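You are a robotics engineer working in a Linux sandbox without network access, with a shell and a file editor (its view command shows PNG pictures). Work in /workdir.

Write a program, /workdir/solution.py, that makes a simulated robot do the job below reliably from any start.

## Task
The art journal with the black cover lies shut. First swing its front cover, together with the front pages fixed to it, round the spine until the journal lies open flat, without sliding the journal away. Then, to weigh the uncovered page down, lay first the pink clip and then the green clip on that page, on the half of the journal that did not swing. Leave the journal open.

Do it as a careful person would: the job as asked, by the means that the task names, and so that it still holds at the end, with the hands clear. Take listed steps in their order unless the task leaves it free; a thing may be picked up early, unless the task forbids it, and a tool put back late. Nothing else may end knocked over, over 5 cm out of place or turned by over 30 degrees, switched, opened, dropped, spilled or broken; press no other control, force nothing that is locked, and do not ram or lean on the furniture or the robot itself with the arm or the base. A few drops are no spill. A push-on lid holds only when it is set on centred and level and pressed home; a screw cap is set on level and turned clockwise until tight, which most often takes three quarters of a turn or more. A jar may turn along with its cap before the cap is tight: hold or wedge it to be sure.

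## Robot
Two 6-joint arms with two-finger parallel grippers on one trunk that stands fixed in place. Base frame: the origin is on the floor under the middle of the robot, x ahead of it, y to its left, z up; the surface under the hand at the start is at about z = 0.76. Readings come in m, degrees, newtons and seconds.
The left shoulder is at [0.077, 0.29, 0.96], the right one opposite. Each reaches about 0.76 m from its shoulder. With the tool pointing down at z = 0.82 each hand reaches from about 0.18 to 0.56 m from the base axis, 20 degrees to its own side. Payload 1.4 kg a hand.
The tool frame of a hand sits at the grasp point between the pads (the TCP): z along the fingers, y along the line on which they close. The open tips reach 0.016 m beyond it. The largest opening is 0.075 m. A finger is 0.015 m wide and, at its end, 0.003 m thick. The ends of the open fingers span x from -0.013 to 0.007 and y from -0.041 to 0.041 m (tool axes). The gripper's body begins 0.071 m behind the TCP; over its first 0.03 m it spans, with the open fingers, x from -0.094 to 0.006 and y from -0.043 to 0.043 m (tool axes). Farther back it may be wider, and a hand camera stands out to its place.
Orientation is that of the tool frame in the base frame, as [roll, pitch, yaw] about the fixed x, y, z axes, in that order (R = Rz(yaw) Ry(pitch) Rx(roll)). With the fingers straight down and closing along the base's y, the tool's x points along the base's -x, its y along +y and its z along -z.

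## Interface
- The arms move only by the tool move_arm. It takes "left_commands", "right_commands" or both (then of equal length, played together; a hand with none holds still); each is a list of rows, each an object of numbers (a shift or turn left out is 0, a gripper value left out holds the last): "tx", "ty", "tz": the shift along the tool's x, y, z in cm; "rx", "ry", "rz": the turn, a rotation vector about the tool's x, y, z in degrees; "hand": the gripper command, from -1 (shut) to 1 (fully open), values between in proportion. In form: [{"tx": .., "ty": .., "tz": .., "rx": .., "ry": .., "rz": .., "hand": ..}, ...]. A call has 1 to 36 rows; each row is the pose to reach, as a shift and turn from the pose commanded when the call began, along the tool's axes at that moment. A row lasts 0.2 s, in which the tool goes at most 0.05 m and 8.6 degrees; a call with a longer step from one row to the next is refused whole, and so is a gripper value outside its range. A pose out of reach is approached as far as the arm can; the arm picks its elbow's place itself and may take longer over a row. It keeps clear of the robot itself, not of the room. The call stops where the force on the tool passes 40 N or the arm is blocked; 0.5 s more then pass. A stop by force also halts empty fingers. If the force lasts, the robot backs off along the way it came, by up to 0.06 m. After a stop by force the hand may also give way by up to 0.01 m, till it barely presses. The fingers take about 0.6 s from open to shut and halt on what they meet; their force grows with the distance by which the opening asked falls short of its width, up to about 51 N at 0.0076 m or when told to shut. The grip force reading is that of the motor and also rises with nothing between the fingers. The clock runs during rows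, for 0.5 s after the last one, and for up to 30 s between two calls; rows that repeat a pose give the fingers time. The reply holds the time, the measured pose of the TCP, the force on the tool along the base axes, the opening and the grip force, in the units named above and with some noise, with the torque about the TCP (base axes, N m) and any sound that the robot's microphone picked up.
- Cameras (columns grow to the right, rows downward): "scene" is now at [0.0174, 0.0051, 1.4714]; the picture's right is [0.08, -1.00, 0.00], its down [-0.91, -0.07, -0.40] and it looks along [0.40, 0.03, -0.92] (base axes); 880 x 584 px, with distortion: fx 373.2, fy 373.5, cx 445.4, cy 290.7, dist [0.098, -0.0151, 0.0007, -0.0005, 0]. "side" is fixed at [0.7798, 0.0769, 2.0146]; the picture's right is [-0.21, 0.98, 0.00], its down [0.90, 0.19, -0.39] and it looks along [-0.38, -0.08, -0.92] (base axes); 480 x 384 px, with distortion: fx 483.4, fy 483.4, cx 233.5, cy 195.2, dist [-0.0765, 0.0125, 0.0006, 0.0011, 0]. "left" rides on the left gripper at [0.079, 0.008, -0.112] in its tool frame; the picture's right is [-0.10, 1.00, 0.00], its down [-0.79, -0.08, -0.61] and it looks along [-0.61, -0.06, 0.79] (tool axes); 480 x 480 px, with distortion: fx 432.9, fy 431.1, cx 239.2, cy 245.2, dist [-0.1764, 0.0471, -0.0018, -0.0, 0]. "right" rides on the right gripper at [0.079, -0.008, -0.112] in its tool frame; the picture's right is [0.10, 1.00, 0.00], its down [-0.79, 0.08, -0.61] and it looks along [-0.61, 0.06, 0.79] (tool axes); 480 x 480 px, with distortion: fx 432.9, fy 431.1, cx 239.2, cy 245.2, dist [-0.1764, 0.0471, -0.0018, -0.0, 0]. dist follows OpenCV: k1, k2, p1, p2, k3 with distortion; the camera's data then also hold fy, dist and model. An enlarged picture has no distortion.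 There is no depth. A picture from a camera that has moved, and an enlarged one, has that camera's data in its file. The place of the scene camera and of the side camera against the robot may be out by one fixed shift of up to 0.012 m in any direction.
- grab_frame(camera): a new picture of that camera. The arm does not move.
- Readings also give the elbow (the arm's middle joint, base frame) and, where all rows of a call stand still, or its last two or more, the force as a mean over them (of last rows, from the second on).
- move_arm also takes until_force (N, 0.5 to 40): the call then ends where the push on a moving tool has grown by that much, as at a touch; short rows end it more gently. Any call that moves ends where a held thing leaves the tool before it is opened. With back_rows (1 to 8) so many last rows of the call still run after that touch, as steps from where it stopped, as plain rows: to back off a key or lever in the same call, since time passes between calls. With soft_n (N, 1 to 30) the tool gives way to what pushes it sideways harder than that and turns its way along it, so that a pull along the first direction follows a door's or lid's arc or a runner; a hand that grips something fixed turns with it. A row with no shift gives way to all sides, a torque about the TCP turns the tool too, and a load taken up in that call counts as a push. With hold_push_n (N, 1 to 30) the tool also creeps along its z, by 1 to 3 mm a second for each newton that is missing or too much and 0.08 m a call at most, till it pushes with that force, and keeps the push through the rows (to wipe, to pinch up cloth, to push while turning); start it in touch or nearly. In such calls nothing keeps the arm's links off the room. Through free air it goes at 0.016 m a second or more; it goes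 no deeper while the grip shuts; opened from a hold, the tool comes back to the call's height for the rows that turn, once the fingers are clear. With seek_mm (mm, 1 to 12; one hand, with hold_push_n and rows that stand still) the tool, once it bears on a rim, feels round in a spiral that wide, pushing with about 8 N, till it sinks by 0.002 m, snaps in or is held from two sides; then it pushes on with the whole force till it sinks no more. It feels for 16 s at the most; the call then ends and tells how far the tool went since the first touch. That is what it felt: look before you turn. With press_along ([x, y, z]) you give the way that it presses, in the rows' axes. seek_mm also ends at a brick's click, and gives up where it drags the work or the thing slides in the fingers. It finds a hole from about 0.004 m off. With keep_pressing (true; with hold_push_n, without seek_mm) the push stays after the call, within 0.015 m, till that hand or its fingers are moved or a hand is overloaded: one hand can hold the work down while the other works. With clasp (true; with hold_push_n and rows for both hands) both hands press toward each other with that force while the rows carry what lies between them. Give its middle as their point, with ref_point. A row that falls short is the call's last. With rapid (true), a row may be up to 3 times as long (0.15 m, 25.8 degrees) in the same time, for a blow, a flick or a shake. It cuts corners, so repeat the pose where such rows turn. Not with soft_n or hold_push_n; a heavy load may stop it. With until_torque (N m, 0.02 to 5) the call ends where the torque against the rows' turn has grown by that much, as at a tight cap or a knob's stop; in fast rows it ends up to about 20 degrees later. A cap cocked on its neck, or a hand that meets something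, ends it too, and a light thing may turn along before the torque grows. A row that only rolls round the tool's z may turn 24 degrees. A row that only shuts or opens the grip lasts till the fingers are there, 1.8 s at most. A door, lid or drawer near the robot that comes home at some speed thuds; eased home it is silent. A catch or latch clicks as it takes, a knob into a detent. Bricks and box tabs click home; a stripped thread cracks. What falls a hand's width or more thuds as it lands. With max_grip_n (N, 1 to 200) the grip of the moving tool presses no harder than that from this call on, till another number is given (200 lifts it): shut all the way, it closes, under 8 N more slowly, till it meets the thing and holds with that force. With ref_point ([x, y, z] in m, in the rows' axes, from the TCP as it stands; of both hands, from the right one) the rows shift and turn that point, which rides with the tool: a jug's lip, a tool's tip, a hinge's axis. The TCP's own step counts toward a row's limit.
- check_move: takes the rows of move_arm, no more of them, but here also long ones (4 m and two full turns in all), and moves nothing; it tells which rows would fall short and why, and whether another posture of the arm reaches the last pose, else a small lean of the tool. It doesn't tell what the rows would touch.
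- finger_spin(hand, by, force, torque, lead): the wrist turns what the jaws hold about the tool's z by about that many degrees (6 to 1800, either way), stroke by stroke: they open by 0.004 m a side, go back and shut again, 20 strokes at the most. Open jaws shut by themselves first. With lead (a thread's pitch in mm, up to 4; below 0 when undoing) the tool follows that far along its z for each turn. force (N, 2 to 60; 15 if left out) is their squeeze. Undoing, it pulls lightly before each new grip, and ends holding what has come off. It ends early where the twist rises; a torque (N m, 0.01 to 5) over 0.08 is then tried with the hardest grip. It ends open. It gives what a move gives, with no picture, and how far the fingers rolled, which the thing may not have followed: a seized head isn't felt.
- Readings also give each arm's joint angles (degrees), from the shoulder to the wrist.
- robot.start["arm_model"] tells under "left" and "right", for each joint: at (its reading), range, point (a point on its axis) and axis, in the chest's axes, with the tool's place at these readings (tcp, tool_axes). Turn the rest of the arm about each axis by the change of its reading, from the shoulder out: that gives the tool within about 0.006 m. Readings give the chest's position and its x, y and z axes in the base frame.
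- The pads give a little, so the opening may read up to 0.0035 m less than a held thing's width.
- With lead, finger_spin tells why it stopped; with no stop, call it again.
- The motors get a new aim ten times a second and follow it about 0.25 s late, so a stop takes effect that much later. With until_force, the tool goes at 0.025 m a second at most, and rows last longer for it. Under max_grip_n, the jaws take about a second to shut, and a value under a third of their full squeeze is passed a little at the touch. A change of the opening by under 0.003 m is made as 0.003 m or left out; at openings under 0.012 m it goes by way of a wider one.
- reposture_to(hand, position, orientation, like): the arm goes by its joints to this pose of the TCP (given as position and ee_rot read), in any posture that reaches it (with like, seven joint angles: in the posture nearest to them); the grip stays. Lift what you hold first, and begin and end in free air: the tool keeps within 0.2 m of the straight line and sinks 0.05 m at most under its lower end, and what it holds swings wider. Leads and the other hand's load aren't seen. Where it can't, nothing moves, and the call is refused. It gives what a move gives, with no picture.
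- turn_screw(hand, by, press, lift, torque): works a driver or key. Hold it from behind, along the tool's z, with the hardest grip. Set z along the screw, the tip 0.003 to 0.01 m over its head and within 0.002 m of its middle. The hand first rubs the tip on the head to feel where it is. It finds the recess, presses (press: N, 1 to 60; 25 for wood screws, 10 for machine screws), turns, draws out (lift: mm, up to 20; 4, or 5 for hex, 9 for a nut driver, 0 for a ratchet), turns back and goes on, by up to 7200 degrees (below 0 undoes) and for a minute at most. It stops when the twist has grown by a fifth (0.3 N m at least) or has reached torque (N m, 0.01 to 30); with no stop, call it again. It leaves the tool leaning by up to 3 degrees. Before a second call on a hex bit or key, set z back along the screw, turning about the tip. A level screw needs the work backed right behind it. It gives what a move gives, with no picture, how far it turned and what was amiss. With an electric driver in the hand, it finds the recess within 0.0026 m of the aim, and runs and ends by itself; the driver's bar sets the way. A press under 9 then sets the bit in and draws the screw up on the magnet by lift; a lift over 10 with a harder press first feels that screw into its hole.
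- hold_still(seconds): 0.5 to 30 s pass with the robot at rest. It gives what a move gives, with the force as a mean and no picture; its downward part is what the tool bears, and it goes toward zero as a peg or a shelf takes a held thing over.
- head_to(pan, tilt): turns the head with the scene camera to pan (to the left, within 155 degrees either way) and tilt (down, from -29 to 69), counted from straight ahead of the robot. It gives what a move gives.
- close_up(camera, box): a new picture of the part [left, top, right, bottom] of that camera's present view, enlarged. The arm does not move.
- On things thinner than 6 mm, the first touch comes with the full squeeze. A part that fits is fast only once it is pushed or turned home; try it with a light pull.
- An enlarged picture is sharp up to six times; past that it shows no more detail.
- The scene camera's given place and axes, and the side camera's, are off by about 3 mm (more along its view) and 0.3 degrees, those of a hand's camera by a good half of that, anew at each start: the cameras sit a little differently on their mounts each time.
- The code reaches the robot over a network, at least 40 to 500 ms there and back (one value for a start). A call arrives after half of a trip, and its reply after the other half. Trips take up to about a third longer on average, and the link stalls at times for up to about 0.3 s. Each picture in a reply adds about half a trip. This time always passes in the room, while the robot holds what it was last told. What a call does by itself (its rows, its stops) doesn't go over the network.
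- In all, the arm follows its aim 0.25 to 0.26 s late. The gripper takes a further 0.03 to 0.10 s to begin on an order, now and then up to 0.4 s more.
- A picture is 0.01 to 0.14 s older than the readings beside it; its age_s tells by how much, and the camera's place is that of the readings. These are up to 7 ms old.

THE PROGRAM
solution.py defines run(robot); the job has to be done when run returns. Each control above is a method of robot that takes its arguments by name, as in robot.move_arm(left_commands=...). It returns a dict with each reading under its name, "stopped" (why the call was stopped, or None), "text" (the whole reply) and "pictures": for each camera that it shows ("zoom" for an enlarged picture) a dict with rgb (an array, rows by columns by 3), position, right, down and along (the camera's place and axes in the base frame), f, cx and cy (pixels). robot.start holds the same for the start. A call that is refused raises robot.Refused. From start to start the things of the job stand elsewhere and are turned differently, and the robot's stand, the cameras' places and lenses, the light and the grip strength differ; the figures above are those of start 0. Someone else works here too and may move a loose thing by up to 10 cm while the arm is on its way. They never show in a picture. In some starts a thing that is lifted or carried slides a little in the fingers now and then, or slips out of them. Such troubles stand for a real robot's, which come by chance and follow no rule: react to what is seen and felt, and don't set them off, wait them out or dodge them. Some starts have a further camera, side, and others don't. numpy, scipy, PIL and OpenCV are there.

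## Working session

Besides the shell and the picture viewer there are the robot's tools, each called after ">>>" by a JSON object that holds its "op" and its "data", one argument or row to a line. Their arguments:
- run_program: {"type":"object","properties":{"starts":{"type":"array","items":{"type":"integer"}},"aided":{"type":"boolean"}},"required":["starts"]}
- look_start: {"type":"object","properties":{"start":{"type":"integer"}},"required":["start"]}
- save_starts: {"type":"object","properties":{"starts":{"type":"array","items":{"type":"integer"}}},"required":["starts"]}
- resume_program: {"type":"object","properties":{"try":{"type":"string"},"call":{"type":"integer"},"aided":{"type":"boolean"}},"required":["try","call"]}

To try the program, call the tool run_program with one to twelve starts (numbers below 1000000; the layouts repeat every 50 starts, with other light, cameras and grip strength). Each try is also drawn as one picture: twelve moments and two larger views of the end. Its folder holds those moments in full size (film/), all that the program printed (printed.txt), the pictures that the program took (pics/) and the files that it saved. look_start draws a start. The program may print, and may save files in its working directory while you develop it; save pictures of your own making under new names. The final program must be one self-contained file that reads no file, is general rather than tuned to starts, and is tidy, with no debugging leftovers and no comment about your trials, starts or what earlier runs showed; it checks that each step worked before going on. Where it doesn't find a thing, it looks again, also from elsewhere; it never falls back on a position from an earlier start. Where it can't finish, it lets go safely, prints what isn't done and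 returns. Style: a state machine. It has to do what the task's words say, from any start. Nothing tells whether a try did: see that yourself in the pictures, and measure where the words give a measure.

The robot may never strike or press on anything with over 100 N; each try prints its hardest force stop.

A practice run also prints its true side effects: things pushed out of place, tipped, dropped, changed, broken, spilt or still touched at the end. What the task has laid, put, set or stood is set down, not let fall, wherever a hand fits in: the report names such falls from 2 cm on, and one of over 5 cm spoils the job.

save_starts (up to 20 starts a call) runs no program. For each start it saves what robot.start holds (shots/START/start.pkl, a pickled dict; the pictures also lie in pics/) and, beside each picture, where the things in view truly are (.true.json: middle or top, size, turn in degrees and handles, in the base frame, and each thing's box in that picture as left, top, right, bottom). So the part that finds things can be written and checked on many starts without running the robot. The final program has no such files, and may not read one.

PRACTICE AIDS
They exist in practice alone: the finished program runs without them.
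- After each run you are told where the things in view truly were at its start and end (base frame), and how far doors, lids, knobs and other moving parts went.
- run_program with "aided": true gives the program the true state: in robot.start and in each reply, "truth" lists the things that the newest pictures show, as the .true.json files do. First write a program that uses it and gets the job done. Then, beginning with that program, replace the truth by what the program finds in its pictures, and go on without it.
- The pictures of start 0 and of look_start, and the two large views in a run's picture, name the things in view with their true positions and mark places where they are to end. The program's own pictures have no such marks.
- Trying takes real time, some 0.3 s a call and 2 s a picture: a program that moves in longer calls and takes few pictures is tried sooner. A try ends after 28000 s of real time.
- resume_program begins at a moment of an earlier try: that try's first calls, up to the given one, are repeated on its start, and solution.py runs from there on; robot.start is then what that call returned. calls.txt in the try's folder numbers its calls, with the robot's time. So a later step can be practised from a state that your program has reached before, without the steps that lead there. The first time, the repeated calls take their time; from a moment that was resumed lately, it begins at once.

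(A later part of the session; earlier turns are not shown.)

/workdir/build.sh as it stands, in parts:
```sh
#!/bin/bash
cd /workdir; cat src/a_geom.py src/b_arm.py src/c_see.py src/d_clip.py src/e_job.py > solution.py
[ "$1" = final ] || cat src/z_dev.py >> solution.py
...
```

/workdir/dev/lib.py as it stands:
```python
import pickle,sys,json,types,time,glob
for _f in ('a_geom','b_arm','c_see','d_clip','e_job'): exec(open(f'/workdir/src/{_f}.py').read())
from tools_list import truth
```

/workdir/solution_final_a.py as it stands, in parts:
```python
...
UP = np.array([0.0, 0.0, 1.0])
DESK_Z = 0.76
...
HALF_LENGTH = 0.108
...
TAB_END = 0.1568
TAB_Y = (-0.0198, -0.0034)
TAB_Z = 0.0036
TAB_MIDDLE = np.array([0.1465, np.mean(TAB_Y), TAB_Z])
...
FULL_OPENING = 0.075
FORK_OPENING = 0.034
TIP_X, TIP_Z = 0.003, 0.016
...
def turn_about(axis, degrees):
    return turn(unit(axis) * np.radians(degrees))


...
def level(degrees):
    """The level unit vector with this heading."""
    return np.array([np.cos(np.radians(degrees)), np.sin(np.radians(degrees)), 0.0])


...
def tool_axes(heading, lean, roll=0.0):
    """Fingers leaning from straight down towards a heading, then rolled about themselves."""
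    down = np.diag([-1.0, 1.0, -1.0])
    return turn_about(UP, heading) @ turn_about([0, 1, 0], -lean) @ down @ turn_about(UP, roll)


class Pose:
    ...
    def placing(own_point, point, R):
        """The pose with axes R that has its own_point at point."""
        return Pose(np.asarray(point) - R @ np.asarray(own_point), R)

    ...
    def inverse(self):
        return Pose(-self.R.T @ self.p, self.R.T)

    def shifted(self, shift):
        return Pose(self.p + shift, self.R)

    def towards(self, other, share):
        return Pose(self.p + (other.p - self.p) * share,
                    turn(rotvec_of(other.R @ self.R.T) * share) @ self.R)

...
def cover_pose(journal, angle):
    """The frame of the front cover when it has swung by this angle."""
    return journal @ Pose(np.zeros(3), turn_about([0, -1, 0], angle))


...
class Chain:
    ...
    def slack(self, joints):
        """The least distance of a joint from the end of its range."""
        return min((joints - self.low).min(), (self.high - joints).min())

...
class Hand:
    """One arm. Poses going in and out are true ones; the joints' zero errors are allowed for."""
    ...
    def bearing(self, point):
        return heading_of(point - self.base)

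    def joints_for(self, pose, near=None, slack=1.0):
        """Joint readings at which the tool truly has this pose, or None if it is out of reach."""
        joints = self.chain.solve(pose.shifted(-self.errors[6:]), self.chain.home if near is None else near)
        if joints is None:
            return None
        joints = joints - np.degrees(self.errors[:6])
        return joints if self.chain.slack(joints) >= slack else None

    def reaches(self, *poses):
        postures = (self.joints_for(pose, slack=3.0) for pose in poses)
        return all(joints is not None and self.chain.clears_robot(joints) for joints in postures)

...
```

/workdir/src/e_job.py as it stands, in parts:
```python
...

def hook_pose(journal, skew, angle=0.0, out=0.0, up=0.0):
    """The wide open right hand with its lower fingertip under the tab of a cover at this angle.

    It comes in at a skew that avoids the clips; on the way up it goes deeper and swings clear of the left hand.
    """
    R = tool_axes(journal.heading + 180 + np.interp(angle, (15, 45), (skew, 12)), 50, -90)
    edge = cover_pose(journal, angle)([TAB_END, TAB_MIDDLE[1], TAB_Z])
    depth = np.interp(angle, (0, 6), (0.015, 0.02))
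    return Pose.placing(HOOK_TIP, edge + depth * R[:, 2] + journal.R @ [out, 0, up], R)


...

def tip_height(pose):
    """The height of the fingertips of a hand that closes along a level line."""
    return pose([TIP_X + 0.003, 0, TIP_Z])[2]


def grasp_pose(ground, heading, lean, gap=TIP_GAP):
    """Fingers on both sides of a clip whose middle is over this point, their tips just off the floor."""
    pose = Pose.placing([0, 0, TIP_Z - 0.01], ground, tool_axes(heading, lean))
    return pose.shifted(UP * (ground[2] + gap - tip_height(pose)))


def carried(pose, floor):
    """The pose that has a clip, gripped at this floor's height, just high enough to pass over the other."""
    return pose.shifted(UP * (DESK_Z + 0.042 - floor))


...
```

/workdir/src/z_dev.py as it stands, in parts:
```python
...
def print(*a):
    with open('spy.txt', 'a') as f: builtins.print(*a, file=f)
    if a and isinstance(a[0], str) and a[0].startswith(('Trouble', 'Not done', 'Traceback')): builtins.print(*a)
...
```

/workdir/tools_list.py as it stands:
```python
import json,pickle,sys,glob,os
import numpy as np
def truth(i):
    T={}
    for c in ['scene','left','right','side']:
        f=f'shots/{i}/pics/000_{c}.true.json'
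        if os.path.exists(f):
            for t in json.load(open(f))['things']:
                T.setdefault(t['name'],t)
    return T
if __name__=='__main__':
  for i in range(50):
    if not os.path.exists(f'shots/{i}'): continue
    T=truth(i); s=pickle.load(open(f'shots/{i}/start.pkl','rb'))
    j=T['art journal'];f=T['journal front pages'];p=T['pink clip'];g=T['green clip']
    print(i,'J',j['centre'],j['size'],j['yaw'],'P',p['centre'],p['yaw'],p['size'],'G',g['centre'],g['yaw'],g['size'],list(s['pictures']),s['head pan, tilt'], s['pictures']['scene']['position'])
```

View /workdir/v/a.png

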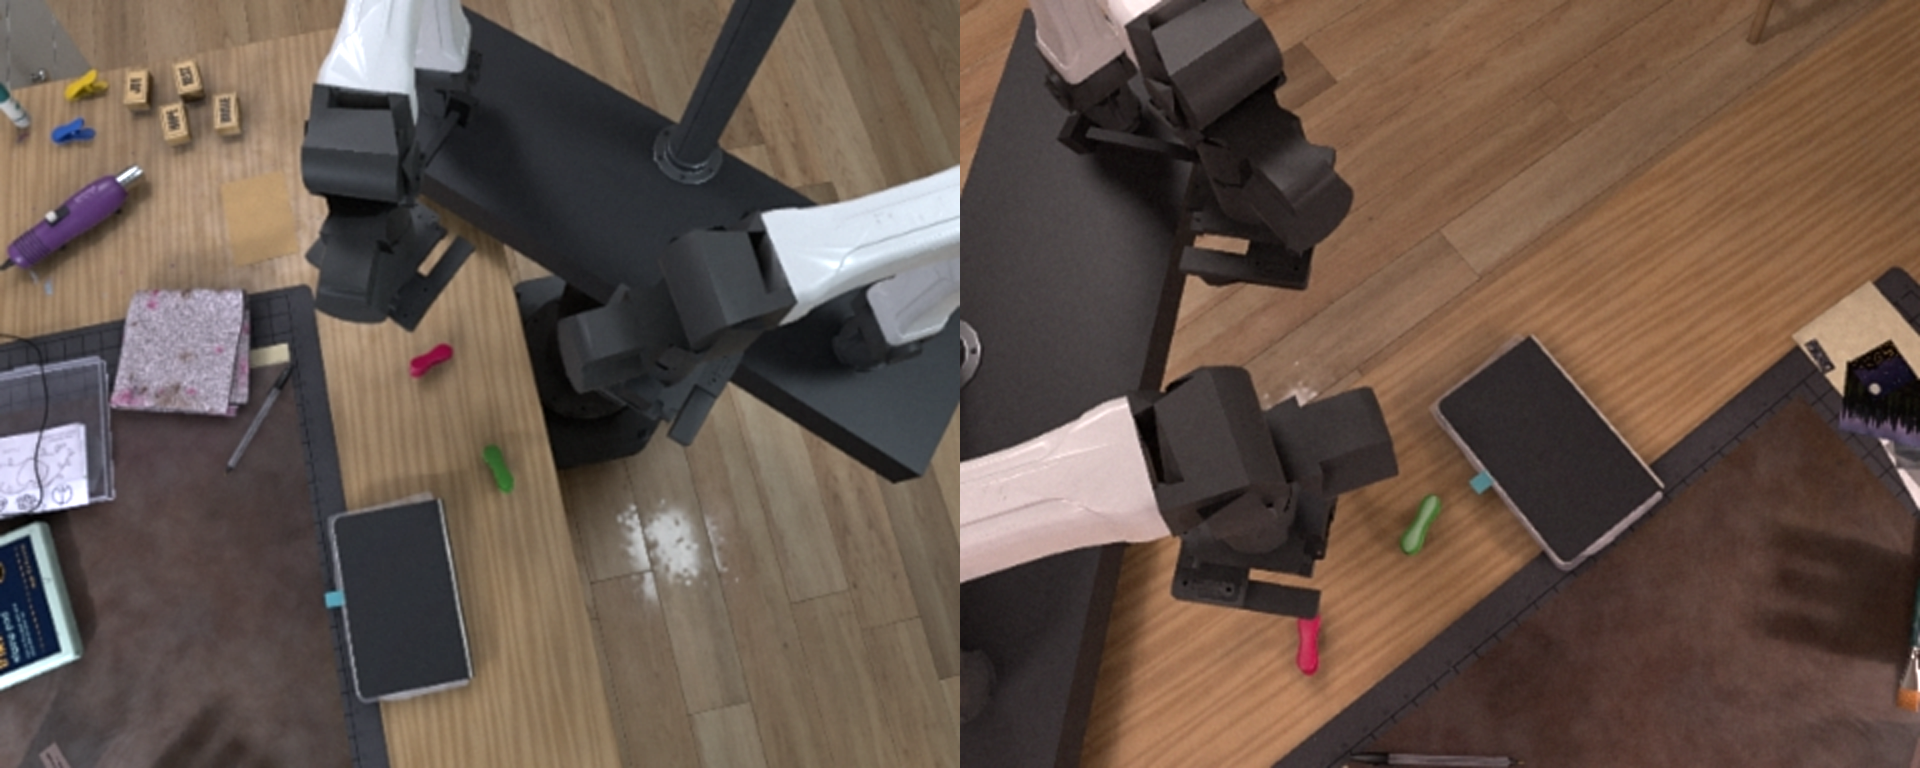

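```bash
cd /workdir && cp -r src src_v2 && python - <<'E'
import re
p='src/e_job.py'; s=open(p).read()
a=s.index('def hook_pose('); b=s.index('def tip_height(')
s=s[:a]+'''class Way:
    """One way of opening the journal: a hand hooks the tab and lifts, and a hand forks the cover at one end.

    end is 1 for a fork at the tail edge, and -1 for the mirror image of it all at the head edge.
    skew is the hook's heading, counted from straight at the fore edge; slant is the fork's, towards the hinge.
    A hand that works alone comes to the tab from that end, turns into the fork while it lifts, and slides along.
    """
    FORK_STANDOFF = 0.07

    def __init__(self, hooking, forking, end, skew, slant):
        self.hooking, self.forking, self.alone = hooking, forking, hooking is forking
        self.end, self.skew, self.slant = end, skew, slant
        self.lift_angle, self.fork_angle = (37, 62) if self.alone else (47, 47)
        self.lower_finger = -end if self.alone else end
        self.tip = np.array([TIP_X, self.lower_finger * FULL_OPENING / 2, TIP_Z])

    def hook(self, journal, angle=0.0, out=0.0, up=0.0):
        """The wide open hand with its lower fingertip under the tab of a cover at this angle.

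        On the way up it goes deeper, and swings clear of the other hand or round into the fork.
        """
        skew = self.skew if self.alone else np.interp(angle, (15, 45), (self.skew, 12))
        heading = journal.heading + 180 + self.end * skew
        R = tool_axes(heading, 50, -90 * self.lower_finger)
        edge, outward = np.array([TAB_END, TAB_MIDDLE[1], TAB_Z]), journal.R[:, 0]
        if self.alone:
            edge, outward = edge - [0.001, self.end * np.ptp(TAB_Y) / 2, 0], -level(heading)
            R = Pose(edge, R).towards(self.fork(journal, self.fork_angle), np.interp(angle, (6, 33), (0, 1))).R
        tip = cover_pose(journal, angle)(edge) + np.interp(angle, (0, 6), (0.015, 0.02)) * R[:, 2]
        return Pose.placing(self.tip, tip + out * outward + up * journal.R[:, 2], R)

    def under_cover(self, journal):
        """The lone hand with its lower finger slipped on from the tab to under the cover itself."""
        inward = -cover_pose(journal, self.fork_angle).R[:, 0]
        return self.hook(journal, self.lift_angle).shifted(0.03 * inward)

    def fork(self, journal, angle):
        """The hand with a finger on either side of the end of a cover at this angle.

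        On the way up the fingers lie in the cover's plane, so that they do not wedge the journal away;
        on the way down they slope to the desk, so that the hand stays above it.
        """
        slope, depth = np.interp(angle, (70, 170), (self.slant, 28)), 0.032
        R = tool_axes(journal.heading + 90 * self.end, 90 - slope, self.end * min(90 - angle, 0))
        R = turn_about(journal.R[:, 1], max(90 - angle, 0)) @ R
        cover = cover_pose(journal, angle)
        edge = cover([0.102, -self.end * HALF_LENGTH, 0.003 - depth / 2 * R[:, 2] @ cover.R[:, 2]])
        return Pose.placing([0, 0, TIP_Z - depth], edge, R)

    def exit(self, journal):
        """The fork's last poses: with the cover all but down, slipped out from under it, and raised."""
        last = self.fork(journal, 170)
        lowest = min(last([TIP_X, side * (FORK_OPENING / 2 + 0.003), TIP_Z])[2] for side in (-1, 1))
        last = last.shifted(UP * (DESK_Z + 0.005 - lowest))
        return [last.shifted(journal.R @ [0, -self.end * back, up]) for back, up in ((0, 0), (0.052, 0.007), (0.065, 0.1))]


'''+s[b:]
open('src/e_job.py','w').write(s)
E
cat > dev/t15.py <<'E'
exec(open('/workdir/dev/lib.py').read())
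i=36
s=pickle.load(open(f'shots/{i}/start.pkl','rb')); T=truth(i); J=Pose(T['journal front pages']['pivot'],turn_about(UP,T['art journal']['yaw']))
L,R=Hand(types.SimpleNamespace(start=s),'left'),Hand(types.SimpleNamespace(start=s),'right')
print(R.chain.low,R.chain.high)
def q(h,p):
    j=h.joints_for(p,slack=-9)
    return None if j is None else (j.round().astype(int).tolist(), round(h.chain.slack(j)))
for skew in (-30,-40,-50,-60,-70,-80):
    w=Way(R,R,1,skew,38)
    print(skew,q(R,w.hook(J)),q(R,w.hook(J,out=0.02,up=0.06)),q(R,w.hook(J,6)))
for slant in (25,31,38,46,54):
    w=Way(R,R,1,-60,slant); print('slant',slant)
    for n,p in [('h20',w.hook(J,20)),('h37',w.hook(J,37)),('under',w.under_cover(J))]+[(a,w.fork(J,a)) for a in (62,90,110,140)]+list(zip('abc',w.exit(J))):
        print('  ',n,q(R,p),(J.inverse()(p(w.tip))*1000).round())
for sp in [(x,y) for x in (0.04,0.066,0.09) for y in (-0.065,-0.04,0,0.04)]:
    spot=J([*sp,0]); print(sp,[l for l in range(15,46,3) if R.reaches(grasp_pose(spot,R.bearing(spot),l),carried(grasp_pose(spot,R.bearing(spot),l),spot[2]))][:1],[l for l in range(15,46,3) if L.reaches(grasp_pose(spot,L.bearing(spot),l))][:1])
E
python dev/t15.py
```

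```text
[-148.  -88.   22.  -88.    2. -118.] [173. 118. 175.  88. 178. 118.]
-30 None None None
-40 None None None
-50 None None None
-60 None None None
-70 None None None
-80 ([11, 82, 28, 28, 59, 59], 6) ([10, 69, 40, 30, 58, 58], 18) ([12, 83, 23, 32, 59, 60], 1)
slant 25
   h20 ([13, 68, 46, 20, 51, 26], 24) [140.  -4.  46.]
   h37 ([17, 50, 80, -13, 54, 13], 52) [118.  -2.  89.]
   under ([18, 51, 84, -18, 55, 14], 53) [104.  -2.  63.]
   62 ([18, 37, 112, -32, 54, 14], 52) [ 71. -80.  60.]
   90 ([30, 29, 121, -33, 78, -6], 54) [ 34. -80.  85.]
   110 ([37, 29, 123, -36, 84, -23], 52) [  1. -75.  90.]
   140 ([46, 34, 126, -43, 92, -49], 45) [-50. -67.  77.]
   a ([52, 46, 126, -54, 97, -76], 34) [-90. -63.  43.]
   b ([53, 40, 139, -61, 98, -76], 27) [ -90. -115.   50.]
   c ([53, 16, 142, -39, 98, -76], 33) [ -90. -128.  143.]
slant 31
   h20 ([13, 74, 32, 32, 50, 23], 10) [139.  -4.  45.]
   h37 ([17, 52, 71, 2, 53, 9], 49) [117.  -3.  88.]
   under ([18, 53, 76, -5, 54, 10], 52) [103.  -3.  61.]
   62 ([18, 37, 107, -19, 53, 9], 51) [ 69. -82.  57.]
   90 ([31, 28, 117, -24, 79, -7], 58) [ 34. -82.  83.]
   110 ([37, 28, 121, -29, 84, -23], 54) [  1. -75.  89.]
   140 ([46, 34, 125, -40, 92, -49], 48) [-50. -67.  76.]
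   a ([52, 46, 126, -54, 97, -76], 34) [-90. -63.  43.]
   b ([53, 40, 139, -61, 98, -76], 27) [ -90. -115.   50.]
   c ([53, 16, 142, -39, 98, -76], 33) [ -90. -128.  143.]
slant 38
   h20 None [139.  -5.  45.]
   h37 ([17, 57, 57, 20, 52, 4], 35) [116.  -4.  86.]
   under ([18, 57, 63, 12, 53, 5], 41) [102.  -4.  59.]
   62 ([18, 39, 98, -4, 53, 4], 51) [ 68. -85.  54.]
   90 ([31, 29, 111, -13, 80, -8], 64) [ 34. -84.  81.]
   110 ([38, 28, 117, -21, 85, -24], 58) [  1. -76.  86.]
   140 ([46, 33, 123, -36, 92, -49], 52) [-50. -67.  75.]
   a ([52, 46, 126, -54, 97, -76], 34) [-90. -63.  43.]
   b ([53, 40, 139, -61, 98, -76], 27) [ -90. -115.   50.]
   c ([53, 16, 142, -39, 98, -76], 33) [ -90. -128.  143.]
slant 46
   h20 None [138.  -6.  44.]
   h37 ([17, 71, 25, 47, 52, -2], 3) [116.  -6.  84.]
   under ([19, 66, 41, 35, 53, -1], 19) [101.  -6.  57.]
   62 ([18, 42, 87, 13, 53, -1], 51) [ 67. -88.  52.]
   90 ([32, 30, 105, -2, 81, -8], 70) [ 34. -86.  78.]
   110 ([38, 29, 112, -12, 85, -24], 63) [  2. -77.  84.]
   140 ([46, 33, 121, -31, 92, -49], 54) [-49. -67.  73.]
   a ([52, 46, 126, -54, 97, -76], 34) [-90. -63.  43.]
   b ([53, 40, 139, -61, 98, -76], 27) [ -90. -115.   50.]
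   c ([53, 16, 142, -39, 98, -76], 33) [ -90. -128.  143.]
slant 54
   h20 None [137.  -7.  43.]
   h37 None [115.  -8.  82.]
   under None [101.  -8.  56.]
   62 ([19, 48, 74, 31, 54, -7], 52) [ 65. -92.  49.]
   90 ([32, 33, 97, 10, 82, -9], 75) [ 34. -89.  76.]
   110 ([38, 30, 107, -3, 86, -24], 68) [  2. -78.  81.]
   140 ([46, 32, 120, -26, 92, -49], 55) [-49. -66.  72.]
   a ([52, 46, 126, -54, 97, -76], 34) [-90. -63.  43.]
   b ([53, 40, 139, -61, 98, -76], 27) [ -90. -115.   50.]
   c ([53, 16, 142, -39, 98, -76], 33) [ -90. -128.  143.]
(0.04, -0.065) [18] [24]
(0.04, -0.04) [24] [24]
(0.04, 0) [33] [27]
(0.04, 0.04) [42] [30]
(0.066, -0.065) [21] [30]
(0.066, -0.04) [27] [30]
(0.066, 0) [36] [33]
(0.066, 0.04) [45] [36]
(0.09, -0.065) [21] [33]
(0.09, -0.04) [27] [36]
(0.09, 0) [36] [39]
(0.09, 0.04) [45] [42]
```

```bash
cd /workdir && cat > dev/t16.py <<'E'
exec(open('/workdir/dev/lib.py').read())
i=36
s=pickle.load(open(f'shots/{i}/start.pkl','rb')); T=truth(i); J=Pose(T['journal front pages']['pivot'],turn_about(UP,T['art journal']['yaw']))
L,R=Hand(types.SimpleNamespace(start=s),'left'),Hand(types.SimpleNamespace(start=s),'right')
def q(h,p):
    j=h.joints_for(p,slack=-9)
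    return None if j is None else (j.round().astype(int).tolist(), round(h.chain.slack(j)))
for lean in (45,50,55,60):
  for skew in (-60,-70,-80,-90,-100):
    Rm=tool_axes(J.heading+180+skew,lean,90)
    p=Pose.placing([TIP_X,-0.0375,TIP_Z],J([0.152,-0.02,TAB_Z])+0.02*Rm[:,2],Rm)
    print(lean,skew,q(R,p),q(R,p.shifted(J.R@[0.01,0.01,0])))
E
python dev/t16.py; grep -n "finger\b" -r src_v1/*.py | head; ls dev v | head -80
```

```text
45 -60 None None
45 -70 None None
45 -80 None None
45 -90 ([13, 78, 36, 26, 69, 67], 14) None
45 -100 ([14, 71, 50, 15, 76, 76], 28) ([14, 76, 39, 21, 76, 76], 17)
50 -60 None None
50 -70 None None
50 -80 ([12, 83, 28, 28, 59, 60], 6) None
50 -90 ([13, 73, 49, 13, 67, 69], 27) ([12, 78, 37, 19, 66, 68], 15)
50 -100 ([14, 68, 60, 4, 75, 77], 38) ([14, 72, 52, 8, 75, 77], 30)
55 -60 None None
55 -70 None None
55 -80 ([11, 77, 43, 14, 56, 62], 21) ([11, 85, 25, 23, 56, 62], 3)
55 -90 ([12, 70, 58, 1, 64, 70], 36) ([12, 74, 49, 6, 64, 70], 27)
55 -100 ([14, 66, 68, -7, 73, 78], 40) ([13, 69, 61, -3, 73, 78], 39)
60 -60 None None
60 -70 ([10, 88, 22, 25, 45, 55], 0) None
60 -80 ([10, 74, 52, 3, 53, 64], 30) ([10, 80, 40, 9, 53, 64], 18)
60 -90 ([12, 69, 65, -9, 62, 72], 43) ([11, 72, 57, -5, 62, 72], 35)
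60 -100 ([13, 65, 74, -17, 72, 79], 39) ([13, 68, 67, -13, 72, 79], 39)
src_v1/b_arm.py:214:    finger = np.array([(0.010, -0.002, 0.019), (-0.004, -0.003, 0.019), (0.010, 0.006, 0.019),
src_v1/b_arm.py:219:    return finger, finger * [1, -1, 1], rail, body
src_v1/e_job.py:79:    """The left hand with a finger on either side of the tail edge of a cover at this angle.
src_v1/e_job.py:411:        """Let the cover down again if it still rests on the right finger."""
dev:
base.py
clipcol.py
clipfit.py
clipfit2.py
d4.pkl
ex1.py
ex2.py
ex3.py
feas.py
fuzz.py
hh.py
lib.py
mont.py
openview.py
per.py
show.py
sum.py
t1.py
t10.py
t11.py
t12.py
t13.py
t14.py
t15.py
t16.py
t2.py
t3.py
t4.py
t5.py
t6.py
t7.py
t8.py
t9.py

v:
a.png
m.png
m0.png
m1.png
```

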